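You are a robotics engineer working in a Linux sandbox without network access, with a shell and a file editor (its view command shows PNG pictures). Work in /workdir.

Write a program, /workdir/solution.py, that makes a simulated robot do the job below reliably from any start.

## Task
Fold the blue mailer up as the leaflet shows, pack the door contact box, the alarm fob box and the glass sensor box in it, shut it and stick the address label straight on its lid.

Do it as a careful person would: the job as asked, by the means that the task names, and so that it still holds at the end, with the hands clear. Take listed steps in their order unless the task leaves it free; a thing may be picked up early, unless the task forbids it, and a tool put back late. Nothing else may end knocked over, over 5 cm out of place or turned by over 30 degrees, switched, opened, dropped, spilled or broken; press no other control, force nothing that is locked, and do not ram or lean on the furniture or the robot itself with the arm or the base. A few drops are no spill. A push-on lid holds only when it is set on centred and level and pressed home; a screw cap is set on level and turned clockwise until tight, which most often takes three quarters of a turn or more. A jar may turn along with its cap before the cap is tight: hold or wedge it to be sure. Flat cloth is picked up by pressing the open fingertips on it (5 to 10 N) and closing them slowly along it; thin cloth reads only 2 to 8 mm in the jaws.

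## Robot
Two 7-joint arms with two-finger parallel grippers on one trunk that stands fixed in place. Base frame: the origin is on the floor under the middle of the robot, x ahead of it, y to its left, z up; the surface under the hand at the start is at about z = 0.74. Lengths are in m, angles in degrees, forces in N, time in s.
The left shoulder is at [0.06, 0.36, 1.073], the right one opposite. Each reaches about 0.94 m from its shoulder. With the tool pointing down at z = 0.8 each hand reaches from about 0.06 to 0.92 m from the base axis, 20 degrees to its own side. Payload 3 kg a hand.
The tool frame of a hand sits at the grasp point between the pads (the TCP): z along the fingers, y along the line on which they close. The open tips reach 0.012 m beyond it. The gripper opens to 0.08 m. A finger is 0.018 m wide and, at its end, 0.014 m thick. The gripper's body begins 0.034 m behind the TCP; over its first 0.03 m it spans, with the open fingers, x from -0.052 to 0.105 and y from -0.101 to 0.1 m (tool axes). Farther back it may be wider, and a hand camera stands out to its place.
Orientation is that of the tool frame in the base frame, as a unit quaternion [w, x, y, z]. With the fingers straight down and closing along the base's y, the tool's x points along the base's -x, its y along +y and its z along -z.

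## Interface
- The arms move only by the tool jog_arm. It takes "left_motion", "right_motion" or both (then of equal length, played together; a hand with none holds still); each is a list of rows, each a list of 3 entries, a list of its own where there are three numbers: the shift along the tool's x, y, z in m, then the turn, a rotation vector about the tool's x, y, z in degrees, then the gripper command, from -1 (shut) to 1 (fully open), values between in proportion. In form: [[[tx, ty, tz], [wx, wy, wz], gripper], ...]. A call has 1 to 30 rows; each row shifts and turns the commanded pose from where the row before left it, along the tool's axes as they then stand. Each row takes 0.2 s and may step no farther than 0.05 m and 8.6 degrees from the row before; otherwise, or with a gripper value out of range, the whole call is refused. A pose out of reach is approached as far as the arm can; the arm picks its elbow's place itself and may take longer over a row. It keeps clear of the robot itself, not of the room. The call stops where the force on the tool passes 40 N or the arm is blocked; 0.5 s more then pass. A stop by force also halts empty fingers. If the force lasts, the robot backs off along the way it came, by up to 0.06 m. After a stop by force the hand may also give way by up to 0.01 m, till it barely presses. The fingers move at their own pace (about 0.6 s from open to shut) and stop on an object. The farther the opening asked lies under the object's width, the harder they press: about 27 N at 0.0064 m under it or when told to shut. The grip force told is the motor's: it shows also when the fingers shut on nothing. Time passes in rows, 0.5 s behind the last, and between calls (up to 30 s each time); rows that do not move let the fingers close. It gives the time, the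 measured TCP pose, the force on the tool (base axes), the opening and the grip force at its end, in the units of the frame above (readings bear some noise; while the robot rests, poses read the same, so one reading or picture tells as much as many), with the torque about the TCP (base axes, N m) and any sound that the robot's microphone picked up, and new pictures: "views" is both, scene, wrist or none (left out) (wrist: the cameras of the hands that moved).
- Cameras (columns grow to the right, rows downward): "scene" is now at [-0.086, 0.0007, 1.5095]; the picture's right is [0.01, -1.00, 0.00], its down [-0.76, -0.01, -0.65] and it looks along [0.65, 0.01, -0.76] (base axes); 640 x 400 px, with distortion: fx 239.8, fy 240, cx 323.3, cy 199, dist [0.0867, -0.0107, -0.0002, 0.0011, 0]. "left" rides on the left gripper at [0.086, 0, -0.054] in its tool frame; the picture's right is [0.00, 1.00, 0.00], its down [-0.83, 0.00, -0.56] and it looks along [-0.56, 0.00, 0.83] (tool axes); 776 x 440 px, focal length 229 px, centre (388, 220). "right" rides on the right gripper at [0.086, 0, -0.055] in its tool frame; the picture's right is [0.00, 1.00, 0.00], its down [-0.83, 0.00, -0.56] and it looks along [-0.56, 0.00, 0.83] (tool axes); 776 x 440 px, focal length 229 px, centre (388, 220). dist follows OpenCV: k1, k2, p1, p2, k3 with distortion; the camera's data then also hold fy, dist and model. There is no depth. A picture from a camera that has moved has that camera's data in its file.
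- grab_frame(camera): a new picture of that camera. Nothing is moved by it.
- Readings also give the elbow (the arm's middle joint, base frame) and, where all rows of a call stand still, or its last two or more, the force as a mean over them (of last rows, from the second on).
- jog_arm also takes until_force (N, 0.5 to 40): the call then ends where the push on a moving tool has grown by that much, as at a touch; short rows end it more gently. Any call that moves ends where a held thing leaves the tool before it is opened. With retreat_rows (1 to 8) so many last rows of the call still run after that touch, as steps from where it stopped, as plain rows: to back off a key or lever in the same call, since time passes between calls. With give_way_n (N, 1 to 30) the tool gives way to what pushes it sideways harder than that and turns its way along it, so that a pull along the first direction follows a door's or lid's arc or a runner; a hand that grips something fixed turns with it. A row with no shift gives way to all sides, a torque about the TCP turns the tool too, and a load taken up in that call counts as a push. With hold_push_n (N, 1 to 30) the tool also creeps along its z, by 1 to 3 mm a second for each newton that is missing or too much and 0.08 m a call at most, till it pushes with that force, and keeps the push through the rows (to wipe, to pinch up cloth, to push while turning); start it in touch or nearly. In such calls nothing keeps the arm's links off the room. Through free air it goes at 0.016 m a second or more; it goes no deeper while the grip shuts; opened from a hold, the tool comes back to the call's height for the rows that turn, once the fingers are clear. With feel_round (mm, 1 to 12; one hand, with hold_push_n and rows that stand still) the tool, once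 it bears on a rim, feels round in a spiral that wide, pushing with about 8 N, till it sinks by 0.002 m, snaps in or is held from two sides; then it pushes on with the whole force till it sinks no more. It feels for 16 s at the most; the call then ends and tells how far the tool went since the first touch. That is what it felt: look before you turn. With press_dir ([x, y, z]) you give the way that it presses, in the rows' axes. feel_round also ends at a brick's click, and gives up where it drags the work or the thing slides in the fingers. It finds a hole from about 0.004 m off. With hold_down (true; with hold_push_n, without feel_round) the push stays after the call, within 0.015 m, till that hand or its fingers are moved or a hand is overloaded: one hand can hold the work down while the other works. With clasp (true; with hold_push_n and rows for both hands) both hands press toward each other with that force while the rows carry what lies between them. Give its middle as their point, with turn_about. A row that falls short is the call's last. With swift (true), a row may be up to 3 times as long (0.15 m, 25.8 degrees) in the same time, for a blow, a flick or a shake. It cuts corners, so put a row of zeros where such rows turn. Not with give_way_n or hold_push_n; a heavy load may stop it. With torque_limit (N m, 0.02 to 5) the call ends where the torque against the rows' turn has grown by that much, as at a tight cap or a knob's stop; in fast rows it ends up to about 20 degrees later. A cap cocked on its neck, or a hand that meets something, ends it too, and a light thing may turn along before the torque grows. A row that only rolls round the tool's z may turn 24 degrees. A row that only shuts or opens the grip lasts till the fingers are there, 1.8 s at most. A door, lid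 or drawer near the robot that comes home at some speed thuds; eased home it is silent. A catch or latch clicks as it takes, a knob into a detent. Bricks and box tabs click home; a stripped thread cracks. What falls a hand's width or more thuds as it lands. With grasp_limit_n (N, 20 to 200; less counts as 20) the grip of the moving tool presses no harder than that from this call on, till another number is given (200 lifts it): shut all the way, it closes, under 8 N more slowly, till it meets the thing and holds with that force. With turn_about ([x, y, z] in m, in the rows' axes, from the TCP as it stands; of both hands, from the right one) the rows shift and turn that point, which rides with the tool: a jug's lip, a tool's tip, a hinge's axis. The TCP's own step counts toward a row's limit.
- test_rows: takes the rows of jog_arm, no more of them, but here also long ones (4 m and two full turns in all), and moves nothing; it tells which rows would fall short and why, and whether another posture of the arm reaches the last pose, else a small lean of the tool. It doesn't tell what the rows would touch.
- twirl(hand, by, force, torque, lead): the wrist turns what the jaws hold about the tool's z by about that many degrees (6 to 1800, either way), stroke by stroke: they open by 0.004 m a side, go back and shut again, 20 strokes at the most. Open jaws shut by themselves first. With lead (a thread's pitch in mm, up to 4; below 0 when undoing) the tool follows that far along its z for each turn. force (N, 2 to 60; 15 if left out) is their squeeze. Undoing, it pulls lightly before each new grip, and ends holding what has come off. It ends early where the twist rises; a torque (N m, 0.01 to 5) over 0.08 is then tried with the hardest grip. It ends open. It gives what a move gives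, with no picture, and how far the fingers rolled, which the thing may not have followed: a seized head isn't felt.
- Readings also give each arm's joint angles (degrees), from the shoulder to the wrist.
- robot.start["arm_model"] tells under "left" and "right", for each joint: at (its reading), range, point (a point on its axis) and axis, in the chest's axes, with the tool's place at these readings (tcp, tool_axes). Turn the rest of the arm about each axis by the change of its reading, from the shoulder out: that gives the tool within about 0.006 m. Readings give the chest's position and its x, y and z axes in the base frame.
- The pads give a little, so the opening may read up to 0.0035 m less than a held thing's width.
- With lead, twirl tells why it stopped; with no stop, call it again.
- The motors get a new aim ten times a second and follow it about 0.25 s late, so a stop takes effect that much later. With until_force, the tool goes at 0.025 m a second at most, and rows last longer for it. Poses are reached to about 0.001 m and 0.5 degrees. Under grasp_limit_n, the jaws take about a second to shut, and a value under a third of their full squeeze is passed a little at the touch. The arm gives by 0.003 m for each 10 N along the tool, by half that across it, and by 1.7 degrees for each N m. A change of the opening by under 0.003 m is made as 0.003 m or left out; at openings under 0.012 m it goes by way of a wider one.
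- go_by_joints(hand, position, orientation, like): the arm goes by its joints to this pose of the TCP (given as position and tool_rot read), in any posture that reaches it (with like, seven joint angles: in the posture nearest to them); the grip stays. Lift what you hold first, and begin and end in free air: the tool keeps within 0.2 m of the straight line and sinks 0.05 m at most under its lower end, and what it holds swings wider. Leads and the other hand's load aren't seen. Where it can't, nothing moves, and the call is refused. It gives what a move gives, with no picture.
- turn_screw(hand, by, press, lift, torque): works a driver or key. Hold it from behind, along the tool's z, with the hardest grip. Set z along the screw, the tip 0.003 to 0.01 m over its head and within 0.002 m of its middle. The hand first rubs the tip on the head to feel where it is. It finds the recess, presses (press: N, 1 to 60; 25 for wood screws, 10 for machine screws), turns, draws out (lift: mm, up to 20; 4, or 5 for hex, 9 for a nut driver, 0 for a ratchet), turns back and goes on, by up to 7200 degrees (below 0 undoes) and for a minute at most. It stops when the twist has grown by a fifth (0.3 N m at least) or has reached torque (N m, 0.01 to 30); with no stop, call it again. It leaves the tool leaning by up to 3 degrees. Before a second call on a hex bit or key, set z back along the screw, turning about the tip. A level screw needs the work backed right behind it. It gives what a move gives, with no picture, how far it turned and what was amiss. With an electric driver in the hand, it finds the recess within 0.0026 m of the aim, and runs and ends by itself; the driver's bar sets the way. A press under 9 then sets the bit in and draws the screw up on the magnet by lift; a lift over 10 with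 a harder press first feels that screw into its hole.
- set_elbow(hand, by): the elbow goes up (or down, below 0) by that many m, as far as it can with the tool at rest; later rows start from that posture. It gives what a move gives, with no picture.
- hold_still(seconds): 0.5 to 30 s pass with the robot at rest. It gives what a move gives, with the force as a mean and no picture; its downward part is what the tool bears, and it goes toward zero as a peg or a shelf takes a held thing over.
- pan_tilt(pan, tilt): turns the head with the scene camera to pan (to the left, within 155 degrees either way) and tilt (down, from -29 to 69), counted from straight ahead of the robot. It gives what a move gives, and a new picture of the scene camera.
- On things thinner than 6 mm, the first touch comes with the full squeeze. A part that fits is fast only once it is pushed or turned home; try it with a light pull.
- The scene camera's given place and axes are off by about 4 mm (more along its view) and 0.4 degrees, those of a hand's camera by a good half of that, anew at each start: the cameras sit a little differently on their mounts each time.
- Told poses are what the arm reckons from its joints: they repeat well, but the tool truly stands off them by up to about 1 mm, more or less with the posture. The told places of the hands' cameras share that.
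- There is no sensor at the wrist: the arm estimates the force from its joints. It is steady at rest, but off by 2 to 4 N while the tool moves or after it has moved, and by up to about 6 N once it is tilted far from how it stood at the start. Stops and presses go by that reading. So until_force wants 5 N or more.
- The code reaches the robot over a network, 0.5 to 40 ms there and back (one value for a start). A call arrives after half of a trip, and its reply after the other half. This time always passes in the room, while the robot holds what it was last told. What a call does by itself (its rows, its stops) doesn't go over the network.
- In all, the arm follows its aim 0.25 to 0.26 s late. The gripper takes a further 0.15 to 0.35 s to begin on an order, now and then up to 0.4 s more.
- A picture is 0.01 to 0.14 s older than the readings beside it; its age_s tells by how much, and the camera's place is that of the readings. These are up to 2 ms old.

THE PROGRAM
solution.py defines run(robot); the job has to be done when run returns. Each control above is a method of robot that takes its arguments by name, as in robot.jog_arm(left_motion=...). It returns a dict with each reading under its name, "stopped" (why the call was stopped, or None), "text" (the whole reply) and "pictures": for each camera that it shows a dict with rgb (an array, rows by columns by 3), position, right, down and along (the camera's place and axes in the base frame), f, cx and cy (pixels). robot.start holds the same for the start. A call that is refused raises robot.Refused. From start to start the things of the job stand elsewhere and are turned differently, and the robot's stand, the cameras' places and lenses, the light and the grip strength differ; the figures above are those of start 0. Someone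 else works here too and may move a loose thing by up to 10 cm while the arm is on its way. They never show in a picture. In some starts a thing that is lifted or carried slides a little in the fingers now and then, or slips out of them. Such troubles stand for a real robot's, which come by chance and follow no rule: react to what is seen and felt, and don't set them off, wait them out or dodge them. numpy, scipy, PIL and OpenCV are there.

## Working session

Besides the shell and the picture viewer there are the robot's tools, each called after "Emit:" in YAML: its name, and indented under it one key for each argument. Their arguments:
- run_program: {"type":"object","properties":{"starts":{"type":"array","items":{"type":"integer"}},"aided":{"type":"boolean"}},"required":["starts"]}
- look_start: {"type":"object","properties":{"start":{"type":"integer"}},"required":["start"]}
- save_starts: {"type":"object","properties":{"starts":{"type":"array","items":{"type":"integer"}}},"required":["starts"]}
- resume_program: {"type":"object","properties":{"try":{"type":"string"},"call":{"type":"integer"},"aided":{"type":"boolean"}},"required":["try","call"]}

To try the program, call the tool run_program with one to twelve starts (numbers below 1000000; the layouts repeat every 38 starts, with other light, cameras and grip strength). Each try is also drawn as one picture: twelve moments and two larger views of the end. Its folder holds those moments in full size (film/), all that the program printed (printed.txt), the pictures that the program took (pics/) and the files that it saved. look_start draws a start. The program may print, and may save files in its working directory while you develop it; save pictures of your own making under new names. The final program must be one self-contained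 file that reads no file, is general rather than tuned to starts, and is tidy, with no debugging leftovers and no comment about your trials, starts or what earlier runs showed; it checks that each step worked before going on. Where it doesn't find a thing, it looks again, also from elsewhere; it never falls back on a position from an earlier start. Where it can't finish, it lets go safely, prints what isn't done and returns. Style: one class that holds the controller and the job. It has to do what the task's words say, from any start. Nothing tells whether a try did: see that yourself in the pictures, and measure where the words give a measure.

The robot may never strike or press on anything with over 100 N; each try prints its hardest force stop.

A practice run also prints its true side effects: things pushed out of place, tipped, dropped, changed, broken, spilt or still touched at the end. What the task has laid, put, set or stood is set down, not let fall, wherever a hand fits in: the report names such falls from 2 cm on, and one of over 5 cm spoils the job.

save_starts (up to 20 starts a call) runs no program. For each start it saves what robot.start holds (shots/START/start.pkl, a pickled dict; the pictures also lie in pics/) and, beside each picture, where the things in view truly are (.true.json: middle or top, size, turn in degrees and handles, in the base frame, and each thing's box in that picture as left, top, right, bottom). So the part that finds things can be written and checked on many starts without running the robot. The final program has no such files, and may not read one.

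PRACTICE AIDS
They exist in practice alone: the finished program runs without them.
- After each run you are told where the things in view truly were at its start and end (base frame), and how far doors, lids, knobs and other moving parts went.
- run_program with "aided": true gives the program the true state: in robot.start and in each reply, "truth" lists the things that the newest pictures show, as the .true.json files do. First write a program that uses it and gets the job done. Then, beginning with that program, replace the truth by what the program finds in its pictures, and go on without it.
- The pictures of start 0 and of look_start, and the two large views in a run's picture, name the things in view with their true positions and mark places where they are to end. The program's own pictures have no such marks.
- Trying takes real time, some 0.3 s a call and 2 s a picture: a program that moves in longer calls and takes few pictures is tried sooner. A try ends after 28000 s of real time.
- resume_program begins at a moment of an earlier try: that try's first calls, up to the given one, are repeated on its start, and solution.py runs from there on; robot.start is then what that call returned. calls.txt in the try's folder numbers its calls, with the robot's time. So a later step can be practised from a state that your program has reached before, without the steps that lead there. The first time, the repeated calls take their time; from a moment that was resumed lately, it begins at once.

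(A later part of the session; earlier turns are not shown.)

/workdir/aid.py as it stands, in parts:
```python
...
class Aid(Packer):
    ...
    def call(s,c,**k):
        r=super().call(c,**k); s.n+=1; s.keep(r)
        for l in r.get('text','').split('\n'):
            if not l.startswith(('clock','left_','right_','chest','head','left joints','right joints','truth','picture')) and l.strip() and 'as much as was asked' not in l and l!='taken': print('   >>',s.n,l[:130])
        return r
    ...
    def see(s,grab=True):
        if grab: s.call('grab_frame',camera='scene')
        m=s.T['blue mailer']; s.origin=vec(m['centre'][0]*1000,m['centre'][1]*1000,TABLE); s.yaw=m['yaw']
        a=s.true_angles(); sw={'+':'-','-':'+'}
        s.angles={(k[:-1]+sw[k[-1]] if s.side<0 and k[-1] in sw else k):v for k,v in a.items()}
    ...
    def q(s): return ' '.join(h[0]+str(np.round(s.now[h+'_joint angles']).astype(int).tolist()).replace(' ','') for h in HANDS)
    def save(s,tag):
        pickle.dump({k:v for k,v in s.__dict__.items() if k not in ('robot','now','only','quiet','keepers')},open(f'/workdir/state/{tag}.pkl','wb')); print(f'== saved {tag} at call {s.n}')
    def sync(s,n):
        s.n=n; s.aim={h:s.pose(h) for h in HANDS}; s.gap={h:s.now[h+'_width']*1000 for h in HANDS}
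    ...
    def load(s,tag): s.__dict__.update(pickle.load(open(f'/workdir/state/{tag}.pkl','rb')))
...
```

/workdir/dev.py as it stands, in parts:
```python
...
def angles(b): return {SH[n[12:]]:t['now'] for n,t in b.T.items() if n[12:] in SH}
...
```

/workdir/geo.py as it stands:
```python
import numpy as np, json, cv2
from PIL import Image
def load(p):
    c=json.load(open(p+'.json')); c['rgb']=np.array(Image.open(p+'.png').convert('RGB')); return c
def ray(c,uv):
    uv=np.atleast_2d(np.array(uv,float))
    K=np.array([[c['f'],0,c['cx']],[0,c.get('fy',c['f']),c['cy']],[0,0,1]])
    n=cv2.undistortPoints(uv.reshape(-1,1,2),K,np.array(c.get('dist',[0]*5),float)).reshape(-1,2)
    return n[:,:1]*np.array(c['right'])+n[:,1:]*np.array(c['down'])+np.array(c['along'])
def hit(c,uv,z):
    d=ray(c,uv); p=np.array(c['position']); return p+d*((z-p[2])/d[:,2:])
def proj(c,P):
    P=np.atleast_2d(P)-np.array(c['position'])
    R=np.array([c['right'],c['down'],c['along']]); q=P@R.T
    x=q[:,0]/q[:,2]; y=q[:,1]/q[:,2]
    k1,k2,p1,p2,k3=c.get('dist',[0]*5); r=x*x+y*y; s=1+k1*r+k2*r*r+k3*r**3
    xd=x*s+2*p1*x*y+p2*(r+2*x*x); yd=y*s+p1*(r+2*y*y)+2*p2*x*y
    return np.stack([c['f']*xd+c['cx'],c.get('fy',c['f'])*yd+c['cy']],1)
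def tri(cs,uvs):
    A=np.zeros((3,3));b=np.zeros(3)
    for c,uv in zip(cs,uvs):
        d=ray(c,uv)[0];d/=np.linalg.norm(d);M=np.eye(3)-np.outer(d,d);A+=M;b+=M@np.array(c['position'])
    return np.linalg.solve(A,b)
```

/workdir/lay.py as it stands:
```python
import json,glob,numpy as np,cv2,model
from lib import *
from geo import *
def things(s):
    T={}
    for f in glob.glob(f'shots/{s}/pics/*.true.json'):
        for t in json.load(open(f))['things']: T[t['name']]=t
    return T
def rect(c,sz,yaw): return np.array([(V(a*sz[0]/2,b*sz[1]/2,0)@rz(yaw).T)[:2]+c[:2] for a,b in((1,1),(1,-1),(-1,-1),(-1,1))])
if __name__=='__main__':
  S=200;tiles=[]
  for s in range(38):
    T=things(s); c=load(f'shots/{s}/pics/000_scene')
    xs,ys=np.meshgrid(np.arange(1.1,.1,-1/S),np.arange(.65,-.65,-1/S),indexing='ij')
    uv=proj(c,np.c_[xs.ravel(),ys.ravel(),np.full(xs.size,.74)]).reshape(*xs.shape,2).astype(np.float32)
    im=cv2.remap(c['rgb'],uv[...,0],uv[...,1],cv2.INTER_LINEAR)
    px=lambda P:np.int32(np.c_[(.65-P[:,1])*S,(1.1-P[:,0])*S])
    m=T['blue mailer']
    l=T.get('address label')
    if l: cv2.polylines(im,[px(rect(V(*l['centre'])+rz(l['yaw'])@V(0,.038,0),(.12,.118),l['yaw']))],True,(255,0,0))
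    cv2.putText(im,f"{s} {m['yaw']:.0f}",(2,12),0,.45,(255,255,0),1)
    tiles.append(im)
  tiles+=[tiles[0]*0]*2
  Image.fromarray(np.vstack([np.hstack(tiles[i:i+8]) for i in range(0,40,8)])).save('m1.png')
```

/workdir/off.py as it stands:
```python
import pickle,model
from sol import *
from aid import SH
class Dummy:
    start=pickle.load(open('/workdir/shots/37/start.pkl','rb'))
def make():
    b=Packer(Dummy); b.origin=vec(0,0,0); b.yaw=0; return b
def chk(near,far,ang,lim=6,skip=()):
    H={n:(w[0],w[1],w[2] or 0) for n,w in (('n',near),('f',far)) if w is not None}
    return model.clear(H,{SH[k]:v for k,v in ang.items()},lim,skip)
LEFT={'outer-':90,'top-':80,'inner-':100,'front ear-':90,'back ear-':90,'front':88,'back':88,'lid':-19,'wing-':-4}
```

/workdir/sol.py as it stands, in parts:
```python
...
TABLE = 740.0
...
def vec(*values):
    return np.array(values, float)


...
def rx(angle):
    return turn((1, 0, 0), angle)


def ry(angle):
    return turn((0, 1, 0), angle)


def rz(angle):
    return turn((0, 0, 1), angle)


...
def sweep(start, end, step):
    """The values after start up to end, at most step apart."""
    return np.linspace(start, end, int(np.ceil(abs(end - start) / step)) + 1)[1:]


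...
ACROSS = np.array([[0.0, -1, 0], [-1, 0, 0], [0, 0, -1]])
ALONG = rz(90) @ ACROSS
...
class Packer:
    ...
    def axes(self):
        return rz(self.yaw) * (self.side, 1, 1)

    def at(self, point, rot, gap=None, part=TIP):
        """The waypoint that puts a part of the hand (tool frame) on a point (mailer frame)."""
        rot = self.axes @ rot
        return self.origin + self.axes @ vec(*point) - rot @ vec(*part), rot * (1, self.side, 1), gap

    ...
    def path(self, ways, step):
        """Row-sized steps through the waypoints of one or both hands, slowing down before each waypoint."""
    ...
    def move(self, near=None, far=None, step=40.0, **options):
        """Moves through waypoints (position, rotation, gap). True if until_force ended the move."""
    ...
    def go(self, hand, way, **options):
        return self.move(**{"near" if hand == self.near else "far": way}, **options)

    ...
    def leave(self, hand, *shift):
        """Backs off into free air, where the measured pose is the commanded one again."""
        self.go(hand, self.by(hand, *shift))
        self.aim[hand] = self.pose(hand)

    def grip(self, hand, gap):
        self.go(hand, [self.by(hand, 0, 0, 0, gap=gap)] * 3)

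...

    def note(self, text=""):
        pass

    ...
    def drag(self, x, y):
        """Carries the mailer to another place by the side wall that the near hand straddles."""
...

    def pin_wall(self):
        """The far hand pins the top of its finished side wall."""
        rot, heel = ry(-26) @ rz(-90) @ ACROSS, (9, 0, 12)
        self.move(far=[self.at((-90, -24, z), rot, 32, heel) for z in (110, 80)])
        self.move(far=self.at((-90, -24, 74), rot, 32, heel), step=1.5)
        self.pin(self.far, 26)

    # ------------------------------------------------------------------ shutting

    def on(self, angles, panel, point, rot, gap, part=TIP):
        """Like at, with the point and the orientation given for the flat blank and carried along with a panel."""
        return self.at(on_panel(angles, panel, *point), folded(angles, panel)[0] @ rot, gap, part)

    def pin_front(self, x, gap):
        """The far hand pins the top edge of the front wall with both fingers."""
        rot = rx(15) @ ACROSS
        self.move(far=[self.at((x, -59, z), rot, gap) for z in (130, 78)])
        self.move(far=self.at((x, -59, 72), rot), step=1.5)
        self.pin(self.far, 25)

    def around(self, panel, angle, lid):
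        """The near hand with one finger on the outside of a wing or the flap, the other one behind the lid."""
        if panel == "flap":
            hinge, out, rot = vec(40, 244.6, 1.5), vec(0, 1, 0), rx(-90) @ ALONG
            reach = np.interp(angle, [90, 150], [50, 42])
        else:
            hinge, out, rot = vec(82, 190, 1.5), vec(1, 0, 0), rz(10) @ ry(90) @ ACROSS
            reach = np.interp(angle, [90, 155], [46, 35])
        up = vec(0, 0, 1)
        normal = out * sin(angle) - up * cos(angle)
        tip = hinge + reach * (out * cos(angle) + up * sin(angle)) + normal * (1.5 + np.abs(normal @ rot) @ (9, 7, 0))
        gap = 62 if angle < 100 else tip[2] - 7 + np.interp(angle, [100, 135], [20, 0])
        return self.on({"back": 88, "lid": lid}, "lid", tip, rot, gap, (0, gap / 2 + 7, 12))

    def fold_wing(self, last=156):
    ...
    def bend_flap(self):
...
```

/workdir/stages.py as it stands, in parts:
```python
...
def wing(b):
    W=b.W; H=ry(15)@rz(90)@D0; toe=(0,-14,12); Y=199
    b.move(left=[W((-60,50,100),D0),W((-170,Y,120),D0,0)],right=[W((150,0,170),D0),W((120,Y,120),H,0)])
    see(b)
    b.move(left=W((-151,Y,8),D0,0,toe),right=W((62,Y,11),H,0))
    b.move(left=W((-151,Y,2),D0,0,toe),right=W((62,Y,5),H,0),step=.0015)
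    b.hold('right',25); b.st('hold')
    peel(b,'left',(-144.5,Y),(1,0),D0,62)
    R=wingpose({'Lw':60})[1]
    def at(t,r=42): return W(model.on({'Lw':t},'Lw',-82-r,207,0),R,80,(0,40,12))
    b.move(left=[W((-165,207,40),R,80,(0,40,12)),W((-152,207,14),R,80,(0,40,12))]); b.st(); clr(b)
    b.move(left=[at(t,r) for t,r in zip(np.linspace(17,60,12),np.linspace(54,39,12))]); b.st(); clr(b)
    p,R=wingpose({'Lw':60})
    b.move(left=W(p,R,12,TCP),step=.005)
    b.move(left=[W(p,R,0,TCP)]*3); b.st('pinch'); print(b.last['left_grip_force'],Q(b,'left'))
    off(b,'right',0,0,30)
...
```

View /workdir/start0/pics/000_scene.png

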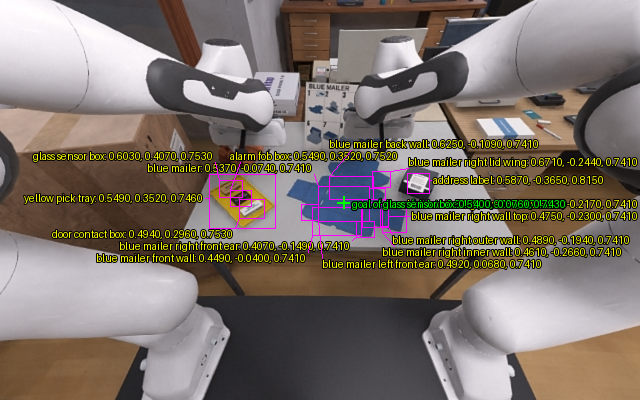

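```bash
cd /workdir; python -c "
from lay import *
for s in (37,0):
  T=things(s)
  for k,t in T.items():
    if not k.startswith('blue mailer '): print(t)
"; tail -3 runs/052_start37/calls.txt | cut -c1-300; ls runs/052_start37 runs/052_start37/film
```

```text
{'name': 'blue mailer', 'centre': [0.575, -0.014, 0.741], 'size': [0.186, 0.118, 0.003], 'yaw': -118.0, 'tilt': 0, 'foot_top_z': [0.74, 0.743], 'box': [78, 115, 222, 227]}
{'name': 'door contact box', 'centre': [0.558, 0.391, 0.753], 'size': [0.085, 0.036, 0.018], 'yaw': 24.0, 'tilt': 0, 'foot_top_z': [0.744, 0.762], 'box': [383, 143, 424, 201]}
{'name': 'alarm fob box', 'centre': [0.522, 0.46, 0.752], 'size': [0.07, 0.044, 0.017], 'yaw': 27.0, 'tilt': 0, 'foot_top_z': [0.744, 0.761], 'box': [429, 121, 474, 179]}
{'name': 'glass sensor box', 'centre': [0.487, 0.53, 0.753], 'size': [0.075, 0.042, 0.018], 'yaw': 30.0, 'tilt': 0, 'foot_top_z': [0.744, 0.762], 'box': [482, 91, 529, 158]}
{'name': 'address label', 'centre': [0.544, -0.32, 0.815], 'size': [0.06, 0.09, 0.0], 'yaw': -125.0, 'tilt': 0, 'foot_top_z': [0.814, 0.816]}
{'name': 'yellow pick tray', 'centre': [0.522, 0.46, 0.746], 'size': [0.15, 0.25, 0.012], 'yaw': 27.0, 'tilt': 0, 'foot_top_z': [0.74, 0.752], 'box': [354, 48, 546, 219]}
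{'name': 'blue mailer', 'centre': [0.537, -0.074, 0.741], 'size': [0.186, 0.118, 0.003], 'yaw': -111.0, 'tilt': 0, 'foot_top_z': [0.74, 0.743], 'box': [136, 108, 272, 214]}
{'name': 'door contact box', 'centre': [0.494, 0.296, 0.753], 'size': [0.085, 0.036, 0.018], 'yaw': -47.0, 'tilt': 0, 'foot_top_z': [0.744, 0.762], 'box': [411, 112, 473, 172]}
{'name': 'alarm fob box', 'centre': [0.549, 0.352, 0.752], 'size': [0.07, 0.044, 0.017], 'yaw': -44.0, 'tilt': 0, 'foot_top_z': [0.744, 0.761], 'box': [444, 152, 498, 201]}
{'name': 'glass sensor box', 'centre': [0.603, 0.407, 0.753], 'size': [0.075, 0.042, 0.018], 'yaw': -41.0, 'tilt': 0, 'foot_top_z': [0.744, 0.762], 'box': [470, 183, 523, 228]}
{'name': 'address label', 'centre': [0.587, -0.365, 0.815], 'size': [0.06, 0.09, 0.0], 'yaw': -119.0, 'tilt': 0, 'foot_top_z': [0.814, 0.816], 'box': [0, 198, 35, 246]}
{'name': 'yellow pick tray', 'centre': [0.549, 0.352, 0.746], 'size': [0.15, 0.25, 0.012], 'yaw': -44.0, 'tilt': 0, 'foot_top_z': [0.74, 0.752], 'box': [383, 75, 549, 243]}
212 472.3 s jog_arm
213 474.0 s jog_arm
214 474.0 s grab_frame
runs/052_start37:
calls.txt
film
film.png
pics
printed.txt
solution.py

runs/052_start37/film:
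00_283s.png
01_299s.png
02_316s.png
03_330s.png
04_349s.png
05_365s.png
06_390s.png
07_412s.png
08_434s.png
09_458s.png
10_474s.png
11_474s.png
```

```bash
cd /workdir; python - <<'E'
import re
s=open('sol.py').read()
s=s.replace('''hinge, out, rot = vec(82, 190, 1.5), vec(1, 0, 0), rz(10) @ ry(90) @ ACROSS''','''hinge, out, rot = vec(82, 202, 1.5), vec(1, 0, 0), rz(18) @ ry(90) @ ACROSS''')
s=s.replace('''    # ------------------------------------------------------------------ shutting
''','''    # ------------------------------------------------------------------ packing

    def pick(self, centre, yaw, width):
        """The left hand takes a box of the tray by the upper half of its long sides."""
        rot = rz((yaw + 110) % 180 - 110 - 90) @ ACROSS

        def above(height, gap):
            return vec(*centre, TABLE + height + 12) + 6 * rot[:, 0], rot, gap

        self.go("left", [above(150, width + 20), above(13, width + 20)])
        self.note("down")
        self.go("left", [above(13, 0)] * 4, grasp_limit_n=20)
        self.note("grip")
        self.go("left", above(150, 0))
        self.note("up")

    def put(self, x, width):
        """Lowers the held box into the mailer. Beside a wall the hand leans inward, to reach down to the floor."""
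        lean = -15 * np.sign(x) if abs(x) > 20 else 0
        rot, low = ry(lean) @ ACROSS, 19 if lean else 29.5
        self.go("left", [self.at((0, -12, 150), ACROSS), self.at((x * 0.7, -2, 85), rot), self.at((x, -2, 45), rot)])
        self.go("left", self.at((x, -2, low), rot), step=2, until_force=6)
        self.note("low", True)
        self.grip("left", width + 5)
        self.note("open", True)
        self.go("left", [self.at((x * 0.7, -2, 85), rot), self.at((0, -12, 150), ACROSS)])

    # ------------------------------------------------------------------ shutting
''').replace('def note(self, text=""):','def note(self, text="", clear=False):')
open('sol.py','w').write(s)
E
cat > t5.py <<'E'
from off import *
b=make(); A={**LEFT,'outer+':90,'top+':80,'inner+':100,'front ear+':90,'back ear+':90,'wing+':0}
pin=b.at((0,-59,72),rx(15)@ACROSS,80)
for a in (-22,0,30,60,90,120,156):
    w=b.around('wing+',a,-19); print(a,np.round(w[2]),chk(w,pin,{**A,'wing+':max(a,0)},10,('f.tip',)))
for x,w,lean,z in ((-49,41,15,19),(45,49,-15,19),(-4,47,0,29.5)):
    print(x,chk(b.at((x,-2,z),ry(lean)@ACROSS,w),None,A,8))
E
python t5.py
```

```text
-22 62 
0 62 n.tip+/Rw -0, n.fin+/Rw -1
30 62 n.tip+/Rw 0, n.fin+/Rw 9
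60 62 n.tip+/Rw 0
90 62 n.tip+/Rw 0
120 42.0 n.tip+/Rw 0, n.tip-/L 9, n.tip-/Rw 9, HANDS 39 body/body
156 17.0 n.body/L 6, n.body/Rw 7, n.tip+/Rw 1, n.tip-/L -0, n.tip-/Rw 3, n.fin-/L 6, n.fin-/Rw 8, n.root-/L 9, n.root-/Rw 9, HANDS 37 body/body
-49 n.body/Lo 5, n.body/Lt 2, n.body/Li 2, n.body/Lf 7, n.rear/B 6, n.rear/L 6, n.tip+/Li 3, n.tip+/Lf 6, n.tip+/Lb 6, n.fin+/Li 2, n.fin+/Lf 7, n.fin+/Lb 7, n.root+/Lt 3, n.root+/Li 2, n.root+/Lf 7, n.root+/Lb 8, n.tip-/0 7
45 n.body/Ro 6, n.body/Rt 3, n.body/Ri 3, n.rear/B 6, n.rear/L 6, n.tip+/0 6, n.tip-/Ri 3, n.tip-/Rf 6, n.tip-/Rb 6, n.fin-/Rt 7, n.fin-/Ri 3, n.fin-/Rf 7, n.fin-/Rb 8, n.root-/Rt 3, n.root-/Ri 2, n.root-/Rf 7
-4 n.body/Ro 2, n.body/Rt 1, n.body/Ri 1, n.body/Rf 6, n.body/Rb 7, n.body/Lo 2, n.body/Lt 1, n.body/Li 1, n.body/Lf 6, n.body/Lb 7
```

```bash
cd /workdir; cat > solution.py <<'E'
import sys; sys.path.insert(0,'/workdir')
from aid import *
@main
def run(b):
    b.load('side2'); b.sync(214); b.only='F B L Rw Lw T'
    b.move(b.at((89.8,0,31),ACROSS,30)); b.drag(491,40)
    b.move(b.at((260,-20,160),ACROSS,0)); b.see()
    for name,x,w in (('door contact box',-49,36),('alarm fob box',45,44),('glass sensor box',-4,42)):
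        t=b.T[name]; b.pick(vec(*t['centre'][:2])*1000,t['yaw'],w); print(b.now['left_width'],b.now['left_grip_force'],b.q())
        b.put(x,w); r=b.call('grab_frame',camera='left'); t=b.T[name]
        print(name,np.round(b.axes.T@(vec(*t['centre'])*1000-b.origin)),t['yaw'],t['tilt'])
    b.save('packed')
E
```

```text
(no output)
```

Emit:
resume_program:
  try: "052_start37"
  call: 214
  aided: true

```text
start 37: the program ran to its end; ended at 558 s after 34 calls; force stops 0; side effects: none; picture: runs/053_start37/film.png
truly, at the start (base frame, m): blue mailer middle [0.575, -0.014, 0.741], turned -118.0 degrees; door contact box middle [0.558, 0.391, 0.753], turned 24.0 degrees; blue mailer inside top [0.578, -0.016, 0.743], turned -118.0 degrees; alarm fob box middle [0.522, 0.46, 0.752], turned 27.0 degrees; glass sensor box middle [0.487, 0.53, 0.753], turned 30.0 degrees; address label middle [0.544, -0.32, 0.815], turned -125.0 degrees; yellow pick tray middle [0.522, 0.46, 0.746], turned 27.0 degrees; blue mailer right outer wall middle [0.514, -0.128, 0.741], turned to -0.0 degrees (shut 90.0, open 0.0); blue mailer right wall top middle [0.496, -0.162, 0.741], turned to 0.0 degrees (shut 90.0, open 0.0); blue mailer right front ear middle [0.438, -0.073, 0.741], turned to -0.0 degrees (shut 90.0, open 0.0); blue mailer right inner wall middle [0.478, -0.196, 0.741], turned to 0.0 degrees (shut 90.0, open 0.0); blue mailer right back ear middle [0.602, -0.161, 0.741], turned to 0.0 degrees (shut 90.0, open 0.0); blue mailer front wall middle [0.492, 0.03, 0.741], turned to 0.0 degrees (shut 90.0, open 0.0); blue mailer back wall middle [0.658, -0.059, 0.741], turned to -0.0 degrees (shut 90.0, open 0.0); blue mailer right lid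 wing middle [0.689, -0.198, 0.741], turned to 0.0 degrees (shut 90.0, open 0.0); blue mailer left front ear middle [0.547, 0.132, 0.741], turned to -0.0 degrees (shut 90.0, open 0.0)
truly, at the end (base frame, m): blue mailer middle [0.491, 0.04, 0.741], turned -90.0 degrees; door contact box middle [0.494, 0.091, 0.752], turned 0.0 degrees; blue mailer inside top [0.495, 0.04, 0.743], turned -90.0 degrees; alarm fob box middle [0.496, -0.008, 0.751], turned 0.0 degrees; glass sensor box middle [0.495, 0.044, 0.752], turned 0.0 degrees; address label middle [0.544, -0.32, 0.815], turned -125.0 degrees; blue mailer lid middle [0.57, 0.039, 0.867], turned to -19.0 degrees (shut 90.0, open 0.0); blue mailer right wall top middle [0.49, -0.05, 0.813], turned to 77.7 degrees (shut 90.0, open 0.0); blue mailer left wall top middle [0.491, 0.13, 0.812], turned to 93.3 degrees (shut 90.0, open 0.0); blue mailer tuck flap middle [0.6, 0.039, 0.951], turned to 0.1 degrees (shut 90.0, open 0.0); blue mailer front wall middle [0.432, 0.04, 0.777], turned to 90.2 degrees (shut 90.0, open 0.0); blue mailer back wall middle [0.55, 0.039, 0.777], turned to 89.3 degrees (shut 90.0, open 0.0); blue mailer right lid wing middle [0.569, -0.069, 0.867], turned to 0.1 degrees (shut 90.0, open 0.0); blue mailer left lid wing middle [0.572, 0.148, 0.866], turned to -4.1 degrees (shut 90.0, open 0.0); blue mailer right inner wall middle [0.49, -0.047, 0.779], turned to 101.6 degrees (shut 90.0, open 0.0); blue mailer left inner wall middle [0.491, 0.126, 0.777], turned to 86.1 degrees (shut 90.0, open 0.0)
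truly, parts that move: blue mailer right outer wall turns from 90 (shut) to 0 (open) degrees: -0 at the start, -0 to 90.4 on the way, 89.7 at the end; blue mailer right wall top turns from 90 (shut) to 0 (open) degrees: 0 at the start, 0 to 80.2 on the way, 77.7 at the end; blue mailer right front ear turns from 90 (shut) to 0 (open) degrees: -0 at the start, -12.1 to 158.6 on the way, 89.5 at the end; blue mailer right inner wall turns from 90 (shut) to 0 (open) degrees: 0 at the start, 0 to 138.1 on the way, 101.6 at the end; blue mailer right back ear turns from 90 (shut) to 0 (open) degrees: 0 at the start, -12.6 to 158.1 on the way, 89.5 at the end; blue mailer front wall turns from 90 (shut) to 0 (open) degrees: 0 at the start, 0 to 90.7 on the way, 90.2 at the end; blue mailer back wall turns from 90 (shut) to 0 (open) degrees: -0 at the start, -0 to 89.3 on the way, 89.3 at the end; blue mailer right lid wing turns from 90 (shut) to 0 (open) degrees: 0 at the start, 0 to 0.1 on the way, 0.1 at the end
13.2] f[-1 0 0] w35
up c227 [F90? B89? L-19? Lw-4] M[0 0 1]+0/0 r[259.9 -20.2 160.2] f[-1 0 -1] w0 l[-348.8 62 149.8] f[-1 -1 -2] w35
0.0348 17.2 l[21,7,-24,138,5,35,17] r[90,-10,-73,149,-18,35,32]
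low c229 [F90 B89 L-19 Lw-4?] M[0 0 1]+0/0 r[259.9 -20.2 160.2] f[-1 0 0] w0 l[-49.5 -1.6 19.3] f[-1 1 2] w35
   ~  l[46,30,-11,127,-12,33,48] r[90,-10,-73,149,-17,35,32]
open c230 [F90 B89 L-19 Lw-4?] M[-1 0 1]+0/0 r[259.9 -20.2 160.2] f[-1 0 0] w0 l[-49.5 -1.6 19.4] f[-1 1 2] w41
   ~ l.tip+/Li 3, l.fin+/Li 3, l.root+/Lt 4, l.root+/Li 2 l[46,30,-11,127,-12,33,48] r[90,-10,-73,149,-17,35,32]
door contact box [-52.   3.  12.] 0.0 0
down c233 [F90? B89? L-19 Lw-4?] M[-1 0 1]+0/0 r[259.8 -20.4 160.3] f[-1 0 0] w0 l[-417.8 26 13.9] f[0 1 1] w63
grip c234 [F90? B89? L-19 Lw-4?] M[-1 0 1]+0/0 r[259.7 -20.4 160.3] f[-1 0 0] w0 l[-418 26 13.8] f[0 0 1] w43
up c235 [F90? B89? L-19 Lw-4?] M[-1 0 1]+0/0 r[259.7 -20.3 160.3] f[-1 0 0] w0 l[-418 25.9 150.9] f[0 0 -2] w43
0.0427 17.2 l[18,3,-30,144,2,34,13] r[89,-10,-73,149,-17,35,32]
low c237 [F90 B89 L-19 Lw-4?] M[-1 0 1]+0/0 r[259.7 -20.4 160.3] f[-1 -1 -1] w0 l[44.6 -1.4 19] f[1 1 0] w43
   ~ l.body/Rt 3, l.body/Ri 3, l.rear/B 4, l.rear/L 4 l[32,33,9,127,32,13,9] r[89,-10,-73,149,-17,35,32]
open c238 [F90 B89 L-19 Lw-4?] M[0 0 1]+0/0 r[259.7 -20.3 160.3] f[-1 -1 -1] w0 l[44.6 -1.4 19.2] f[1 1 1] w49
   ~ l.body/Rt 4, l.body/Ri 4, l.rear/B 4, l.rear/L 4, l.tip-/Ri 3, l.fin-/Ri 3, l.root-/Ri 3 l[32,32,9,127,32,13,9] r[89,-10,-73,149,-17,35,32]
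alarm fob box [48.  5. 11.] 0.0 0
down c241 [F90? B89? L-19 Lw-4?] M[0 0 1]+0/0 r[259.8 -20.4 160.3] f[-1 0 -1] w0 l[-487.7 -9.1 14.4] f[-1 0 1] w61
grip c242 [F90? B89? L-19 Lw-4?] M[0 0 1]+0/0 r[259.7 -20.3 160.3] f[-1 0 -2] w0 l[-487.7 -9 14.2] f[-1 1 1] w41
up c243 [F90? B89? L-19 Lw-4?] M[0 0 1]+0/0 r[259.7 -20.3 160.3] f[-1 0 -1] w0 l[-487.5 -8.7 151.7] f[1 -1 -2] w41
0.0408 17.2 l[18,1,-39,146,1,33,8] r[89,-10,-72,149,-17,35,32]
low c245 [F90 B89 L-19? Lw-4?] M[0 0 1]+0/0 r[259.7 -20.4 160.3] f[-1 0 -1] w0 l[-4.5 -1.5 29.4] f[-1 -1 0] w41
   ~ l.body/Ro 2, l.body/Rt 0, l.body/Ri 0, l.body/Lo 3, l.body/Lt 3, l.body/Li 3 l[45,29,-7,129,8,23,30] r[89,-10,-72,149,-17,35,32]
open c246 [F90 B89 L-19? Lw-4?] M[0 0 1]+0/0 r[259.7 -20.3 160.3] f[-1 0 -1] w0 l[-4.4 -1.5 29.5] f[-1 -1 0] w47
   ~ l.body/Ro 2, l.body/Rt 1, l.body/Ri 1, l.body/Lo 3, l.body/Lt 3, l.body/Li 3 l[45,28,-7,129,8,23,30] r[89,-10,-72,149,-17,35,32]
glass sensor box [-4.  4. 12.] 0.0 0
== saved packed at call 248
```

```bash
cd /workdir; cat > solution.py <<'E'
import sys; sys.path.insert(0,'/workdir')
from aid import *
@main
def run(b):
    b.load('packed'); b.sync(248); b.only='F B L Rw Lw T'; b.see()
    b.pin_front(0,80); b.note('pin',True)
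    b.fold_wing(); b.see(); b.note('end',True)
    b.save('wing1')
E
```

```text
(no output)
```

Emit:
resume_program:
  try: "053_start37"
  call: 248
  aided: true

```text
start 37: the program ran to its end; ended at 588 s after 14 calls; force stops 0; side effects: post box front is still touched; picture: runs/054_start37/film.png
truly, at the start (base frame, m): blue mailer middle [0.575, -0.014, 0.741], turned -118.0 degrees; door contact box middle [0.558, 0.391, 0.753], turned 24.0 degrees; blue mailer inside top [0.578, -0.016, 0.743], turned -118.0 degrees; alarm fob box middle [0.522, 0.46, 0.752], turned 27.0 degrees; glass sensor box middle [0.487, 0.53, 0.753], turned 30.0 degrees; address label middle [0.544, -0.32, 0.815], turned -125.0 degrees; yellow pick tray middle [0.522, 0.46, 0.746], turned 27.0 degrees; blue mailer right outer wall middle [0.514, -0.128, 0.741], turned to -0.0 degrees (shut 90.0, open 0.0); blue mailer right wall top middle [0.496, -0.162, 0.741], turned to 0.0 degrees (shut 90.0, open 0.0); blue mailer right front ear middle [0.438, -0.073, 0.741], turned to -0.0 degrees (shut 90.0, open 0.0); blue mailer right inner wall middle [0.478, -0.196, 0.741], turned to 0.0 degrees (shut 90.0, open 0.0); blue mailer right back ear middle [0.602, -0.161, 0.741], turned to 0.0 degrees (shut 90.0, open 0.0); blue mailer front wall middle [0.492, 0.03, 0.741], turned to 0.0 degrees (shut 90.0, open 0.0); blue mailer back wall middle [0.658, -0.059, 0.741], turned to -0.0 degrees (shut 90.0, open 0.0); blue mailer right lid wing middle [0.689, -0.198, 0.741], turned to 0.0 degrees (shut 90.0, open 0.0); blue mailer left front ear middle [0.547, 0.132, 0.741], turned to -0.0 degrees (shut 90.0, open 0.0)
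truly, at the end (base frame, m): blue mailer middle [0.491, 0.04, 0.741], turned -90.0 degrees; door contact box middle [0.494, 0.09, 0.752], turned 0.0 degrees; blue mailer inside top [0.495, 0.039, 0.743], turned -90.0 degrees; alarm fob box middle [0.496, -0.008, 0.751], turned 0.0 degrees; glass sensor box middle [0.495, 0.044, 0.752], turned 0.0 degrees; address label middle [0.544, -0.32, 0.815], turned -125.0 degrees; blue mailer front wall middle [0.433, 0.04, 0.777], turned to 91.1 degrees (shut 90.0, open 0.0); blue mailer right lid wing middle [0.544, -0.069, 0.87], turned to 1.4 degrees (shut 90.0, open 0.0); blue mailer right wall top middle [0.491, -0.051, 0.813], turned to 77.7 degrees (shut 90.0, open 0.0); blue mailer left wall top middle [0.492, 0.13, 0.812], turned to 93.2 degrees (shut 90.0, open 0.0); blue mailer right inner wall middle [0.491, -0.047, 0.779], turned to 101.6 degrees (shut 90.0, open 0.0); blue mailer left inner wall middle [0.492, 0.126, 0.777], turned to 86.2 degrees (shut 90.0, open 0.0); blue mailer right outer wall middle [0.491, -0.054, 0.777], turned to 89.7 degrees (shut 90.0, open 0.0); blue mailer left outer wall middle [0.492, 0.133, 0.777], turned to 89.6 degrees (shut 90.0, open 0.0); blue mailer lid middle [0.545, 0.039, 0.87], turned to 2.9 degrees (shut 90.0, open 0.0); blue mailer back wall middle [0.549, 0.039, 0.777], turned to 91.0 degrees (shut 90.0, open 0.0)
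truly, parts that move: blue mailer right outer wall turns from 90 (shut) to 0 (open) degrees: -0 at the start, -0 to 90 on the way, 89.7 at the end; blue mailer right wall top turns from 90 (shut) to 0 (open) degrees: 0 at the start, 0 to 79.2 on the way, 77.7 at the end; blue mailer right front ear turns from 90 (shut) to 0 (open) degrees: -0 at the start, -0 to 89.6 on the way, 89.6 at the end; blue mailer right inner wall turns from 90 (shut) to 0 (open) degrees: 0 at the start, 0 to 101.6 on the way, 101.6 at the end; blue mailer right back ear turns from 90 (shut) to 0 (open) degrees: 0 at the start, 0 to 0 on the way, 0 at the end; blue mailer front wall turns from 90 (shut) to 0 (open) degrees: 0 at the start, 0 to 91.1 on the way, 91.1 at the end; blue mailer back wall turns from 90 (shut) to 0 (open) degrees: -0 at the start, -0 to 91 on the way, 91 at the end; blue mailer right lid wing turns from 90 (shut) to 0 (open) degrees: 0 at the start, 0 to 12 on the way, 1.4 at the end
pin c252 [F91 B89 L-19? Lw-4?] M[0 0 1]+0/0 r[259.9 -20.7 160.2] f[-1 0 0] w0 l[1.2 -57.6 72.3] f[-5 -2 24] w80
   ~ l.tip+/F -1, l.tip-/F -1 l[58,18,-18,144,-30,9,70] r[89,-10,-72,149,-17,35,32]
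behind c253 [F91 B89 L-19? Lw-4?] M[0 0 1]+0/0 r[121.9 146.1 116.8] f[0 -1 -2] w63 l[1.2 -57.5 72.3] f[-5 -2 25] w80
20 c254 [F91 B90 L-19? Rw6 Lw-4?] M[0 0 2]+0/0 r[128.3 115 128.4] f[0 1 -3] w63 l[1.3 -57.5 72.3] f[-5 -2 24] w80
50 c255 [F91 B90? Rw12 Lw-4?] M[0 0 2]+0/0 r[118.8 93.8 136.7] f[1 2 -4] w63 l[1.3 -57.8 72.3] f[-5 -3 24] w80
90 c256 [F91 B90? L16 Rw3 Lw-4?] M[0 0 2]+0/0 r[87.1 79 143.1] f[3 1 -2] w63 l[1.4 -57.5 72.3] f[-5 -2 24] w80
130 c257 [F91 B90? L16 Rw7 Lw-4?] M[0 0 1]+0/0 r[64.9 75.4 145.5] f[5 0 4] w33
156 c258 [F91 B90? L19 Rw6 Lw-4?] M[0 0 1]+0/0 r[55.1 78.8 144] f[5 -3 5] w17
over c259 [F91 B90? L19 Rw6 Lw-4?] M[0 0 1]+0/0 r[55.1 78.8 144.1] f[5 -3 5] w17
wing c261 [F91 B90? L3 Lw-4?] M[0 0 1]+0/0 r[149.7 81.5 161.6] f[-2 1 -5] w62
end c262 [F91 B90? L3 Lw-4?] M[0 0 1]+0/0 r[149.7 81.5 161.6] f[-2 1 -5] w62
   ~ l.tip+/F -1, l.tip-/F -1 l[58,18,-18,144,-30,9,70] r[116,-81,-106,127,-5,33,-76]
== saved wing1 at call 262
```

```bash
cd /workdir; python - <<'E'
s=open('sol.py').read()
s=s.replace('''    def around(self, panel''','''    def brace_lid(self):
        """The far hand pins the front wall with one finger, while the end of its body keeps the lid from tipping forward."""
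        rot, finger = rz(-90) @ ACROSS, (0, -33, 12)
        self.move(far=[self.at((-34, y, z), rot, 52, finger) for y, z in ((-110, 150), (-95, 85), (-59, 78))])
        self.move(far=self.at((-34, -59, 72), rot, 52, finger), step=1.5)
        self.pin(self.far, 22)

    def around(self, panel''')
open('sol.py','w').write(s)
E
cat > solution.py <<'E'
import sys; sys.path.insert(0,'/workdir')
from aid import *
@main
def run(b):
    b.load('packed'); b.sync(248); b.only='F B L Rw Lw T'; b.see()
    b.brace_lid(); b.note('pin',True)
    b.fold_wing(); b.see(); b.note('end',True)
    b.save('wing1')
    b.leave(b.far,0,-20,30); b.move(b.at((230,60,200),ACROSS,52),b.at((-230,0,160),ACROSS,62))
    b.side=-1; b.see(); b.brace_lid(); b.note('pin',True)
    b.fold_wing(); b.see(); b.note('end',True)
    b.save('wing2')
E
```

```text
(no output)
```

Emit:
resume_program:
  try: "053_start37"
  call: 248
  aided: true

```text
start 37: the program ran to its end; ended at 628 s after 30 calls; force stops 0; side effects: post box front is still touched; picture: runs/055_start37/film.png
truly, at the start (base frame, m): blue mailer middle [0.575, -0.014, 0.741], turned -118.0 degrees; door contact box middle [0.558, 0.391, 0.753], turned 24.0 degrees; blue mailer inside top [0.578, -0.016, 0.743], turned -118.0 degrees; alarm fob box middle [0.522, 0.46, 0.752], turned 27.0 degrees; glass sensor box middle [0.487, 0.53, 0.753], turned 30.0 degrees; address label middle [0.544, -0.32, 0.815], turned -125.0 degrees; yellow pick tray middle [0.522, 0.46, 0.746], turned 27.0 degrees; blue mailer right outer wall middle [0.514, -0.128, 0.741], turned to -0.0 degrees (shut 90.0, open 0.0); blue mailer right wall top middle [0.496, -0.162, 0.741], turned to 0.0 degrees (shut 90.0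, open 0.0); blue mailer right front ear middle [0.438, -0.073, 0.741], turned to -0.0 degrees (shut 90.0, open 0.0); blue mailer right inner wall middle [0.478, -0.196, 0.741], turned to 0.0 degrees (shut 90.0, open 0.0); blue mailer right back ear middle [0.602, -0.161, 0.741], turned to 0.0 degrees (shut 90.0, open 0.0); blue mailer front wall middle [0.492, 0.03, 0.741], turned to 0.0 degrees (shut 90.0, open 0.0); blue mailer back wall middle [0.658, -0.059, 0.741], turned to -0.0 degrees (shut 90.0, open 0.0); blue mailer right lid wing middle [0.689, -0.198, 0.741], turned to 0.0 degrees (shut 90.0, open 0.0); blue mailer left front ear middle [0.547, 0.132, 0.741], turned to -0.0 degrees (shut 90.0, open 0.0)
truly, at the end (base frame, m): blue mailer middle [0.491, 0.04, 0.742], turned -90.0 degrees; door contact box middle [0.493, 0.09, 0.752], turned 0.0 degrees; blue mailer inside top [0.495, 0.04, 0.743], turned -90.0 degrees; alarm fob box middle [0.495, -0.008, 0.751], turned 0.0 degrees; glass sensor box middle [0.495, 0.044, 0.752], turned 0.0 degrees; address label middle [0.544, -0.32, 0.815], turned -125.0 degrees; blue mailer right wall top middle [0.49, -0.051, 0.813], turned to 77.6 degrees (shut 90.0, open 0.0); blue mailer front wall middle [0.432, 0.04, 0.777], turned to 90.3 degrees (shut 90.0, open 0.0); blue mailer right inner wall middle [0.49, -0.047, 0.779], turned to 101.6 degrees (shut 90.0, open 0.0); blue mailer right outer wall middle [0.49, -0.054, 0.777], turned to 89.7 degrees (shut 90.0, open 0.0); blue mailer left lid wing middle [0.549, 0.122, 0.876], turned to 89.1 degrees (shut 90.0, open 0.0); blue mailer back wall middle [0.55, 0.039, 0.777], turned to 89.5 degrees (shut 90.0, open 0.0); blue mailer right lid wing middle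 [0.548, -0.043, 0.876], turned to 88.6 degrees (shut 90.0, open 0.0); blue mailer lid middle [0.573, 0.039, 0.865], turned to -22.6 degrees (shut 90.0, open 0.0); blue mailer left wall top middle [0.491, 0.13, 0.812], turned to 93.2 degrees (shut 90.0, open 0.0); blue mailer left inner wall middle [0.491, 0.126, 0.777], turned to 86.2 degrees (shut 90.0, open 0.0)
truly, parts that move: blue mailer right outer wall turns from 90 (shut) to 0 (open) degrees: -0 at the start, -0 to 89.7 on the way, 89.7 at the end; blue mailer right wall top turns from 90 (shut) to 0 (open) degrees: 0 at the start, 0 to 77.7 on the way, 77.6 at the end; blue mailer right front ear turns from 90 (shut) to 0 (open) degrees: -0 at the start, -0 to -0 on the way, -0 at the end; blue mailer right inner wall turns from 90 (shut) to 0 (open) degrees: 0 at the start, 0 to 101.6 on the way, 101.6 at the end; blue mailer right back ear turns from 90 (shut) to 0 (open) degrees: 0 at the start, 0 to 0 on the way, 0 at the end; blue mailer front wall turns from 90 (shut) to 0 (open) degrees: 0 at the start, 0 to 91.1 on the way, 90.3 at the end; blue mailer back wall turns from 90 (shut) to 0 (open) degrees: -0 at the start, -0 to 89.8 on the way, 89.5 at the end; blue mailer right lid wing turns from 90 (shut) to 0 (open) degrees: 0 at the start, 0 to 157.8 on the way, 88.6 at the end
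~ l.body/L -2, l.tip-/F -2 l[39,19,-3,137,5,25,-59] r[89,-10,-72,149,-17,35,32]
behind c253 [F91 B89 L-20 Lw-4?] M[0 0 1]+0/0 r[121.1 145.4 116.6] f[2 0 -2] w63 l[-33.4 -24.9 70.4] f[-6 -6 22] w53
20 c254 [F91 B89 L-19 Rw17 Lw-4?] M[0 0 2]+0/0 r[128 115.5 128.1] f[-2 3 -5] w63 l[-33.2 -25 70.4] f[-6 -7 22] w53
50 c255 [F91 B89 L-19 Rw48 Lw-4?] M[1 0 2]+0/0 r[118.1 94.3 136.8] f[0 3 -3] w63 l[-33.1 -24.9 70.5] f[-6 -7 22] w53
90 c256 [F91 B89 L-19 Rw90 Lw-4?] M[1 0 1]+0/0 r[87.4 79.1 142.6] f[3 1 -3] w63 l[-33.1 -24.8 70.5] f[-6 -6 22] w53
130 c257 [F91 B89 L-22 Rw130 Lw-4?] M[1 0 1]+0/0 r[63.1 75.2 144.1] f[2 -1 -4] w30 l[-33.1 -24.8 70.4] f[-6 -5 22] w53
156 c258 [F91 B90 L-21 Rw158 Lw-4?] M[1 0 1]+0/0 r[54.1 79.6 142.4] f[1 -1 -4] w16
over c259 [F91 B90 L-21 Rw158 Lw-4?] M[1 0 1]+0/0 r[54 79.7 142.5] f[0 -1 -4] w16 l[-33 -24.7 70.4] f[-6 -5 22] w53
wing c261 [F91 B90 L-22 Rw89 Lw-4?] M[1 0 1]+0/0 r[149.5 81.9 161.5] f[-2 0 -3] w62 l[-33 -24.6 70.4] f[-5 -5 22] w53
end c262 [F91 B90 L-22 Rw89 Lw-4?] M[0 0 1]+0/0 r[148.5 81.9 161.5] f[-2 0 -3] w62 l[-34 -24.6 70.4] f[-5 -5 22] w53
   ~ l.body/L -1, l.tip-/F -2 l[39,19,-3,137,5,25,-59] r[116,-81,-106,127,-5,33,-76]
== saved wing1 at call 262
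pin c268 [F91 B90 L-22 Rw89 Lw-4?] M[0 0 2]+0/0 l[229.7 0.9 160.4] f[1 0 1] w63 r[-34.1 -26.4 70.8] f[-4 -1 22] w54
   ~ r.body/L 0, r.tip+/F -2 l[31,-2,-20,148,-1,34,12] r[159,-50,-117,122,-62,51,-9]
behind c269 [F91 B90 L-22 Rw89 Lw-4] M[1 0 2]+0/0 l[119 151.7 111.5] f[0 2 -4] w63 r[-33.9 -26.5 70.8] f[-4 -2 22] w54
20 c270 [F91 B90 L-19 Rw89 Lw11] M[1 0 2]+0/0 l[127.4 118.6 125.7] f[1 3 -4] w63 r[-33.7 -26.5 70.8] f[-3 -1 22] w54
50 c271 [F90 B90 L-18 Rw89 Lw42] M[1 0 2]+0/0 l[117.5 98.5 134.7] f[0 0 -6] w62 r[-33 -26.9 71.1] f[-2 -2 22] w54
90 c272 [F90 B90 L-19 Rw89 Lw90] M[1 0 2]+0/0 l[86 83.7 141.3] f[1 2 -6] w62 r[-32.8 -27 71] f[-1 -2 22] w54
130 c273 [F90 B90 L-24 Rw89 Lw131] M[1 0 1]+0/0 l[62.7 79.4 143.5] f[1 0 -4] w33 r[-32.9 -26.8 70.9] f[-1 -1 22] w54
156 c274 [F90 B90 L-24 Rw89 Lw158] M[1 0 1]+0/0 l[53.4 83.8 141] f[1 -1 -4] w16
over c275 [F90 B90 L-24 Rw89 Lw158] M[1 0 1]+0/0 l[53.3 83.9 141.1] f[0 -1 -4] w15 r[-32.8 -26.8 70.9] f[-1 -2 22] w54
wing c277 [F90 B90 L-23 Rw89 Lw89] M[1 0 2]+0/0 l[149.3 86.4 160.9] f[-1 0 -5] w62
end c278 [F90 B90 L-23 Rw89 Lw89] M[0 0 2]+0/0 l[148.3 86.4 160.9] f[-1 0 -5] w62 r[-33.8 -26.8 70.9] f[-1 -2 22] w54
   ~ r.body/L 1, r.tip+/F -2 l[7,28,-11,119,76,86,-124] r[159,-51,-117,122,-62,51,-9]
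== saved wing2 at call 278
```

```bash
cd /workdir; cat > solution.py <<'E'
import sys; sys.path.insert(0,'/workdir')
from aid import *
@main
def run(b):
    b.load('wing2'); b.sync(278); b.only='F B L Rw Lw T'
    b.leave(b.far,0,-20,30); b.move(b.at((230,86,260),ry(45)@ACROSS,60),b.at((-48,-70,150),rx(15)@ACROSS,44))
    b.pin_front(-48,44); b.note('pin',True)
    b.move(b.at((120,130,330),ALONG,60)); b.note('above',True)
    b.bend_flap(); b.see(); b.note('end',True)
    b.save('flap1')
    lid=b.angles['lid']; start=b.angles['flap']-20
    p,r,g=b.around('flap',start,lid); b.move([(p-d*r[:,2],r,g) for d in (50,0)]); b.note('behind',True)
    for a,c in ((start,60),(60,90),(90,120),(120,140),(140,160)):
        b.move([b.around('flap',k,lid) for k in sweep(a,c,6)]); b.note(str(c))
    b.save('flap2')
E
```

```text
(no output)
```

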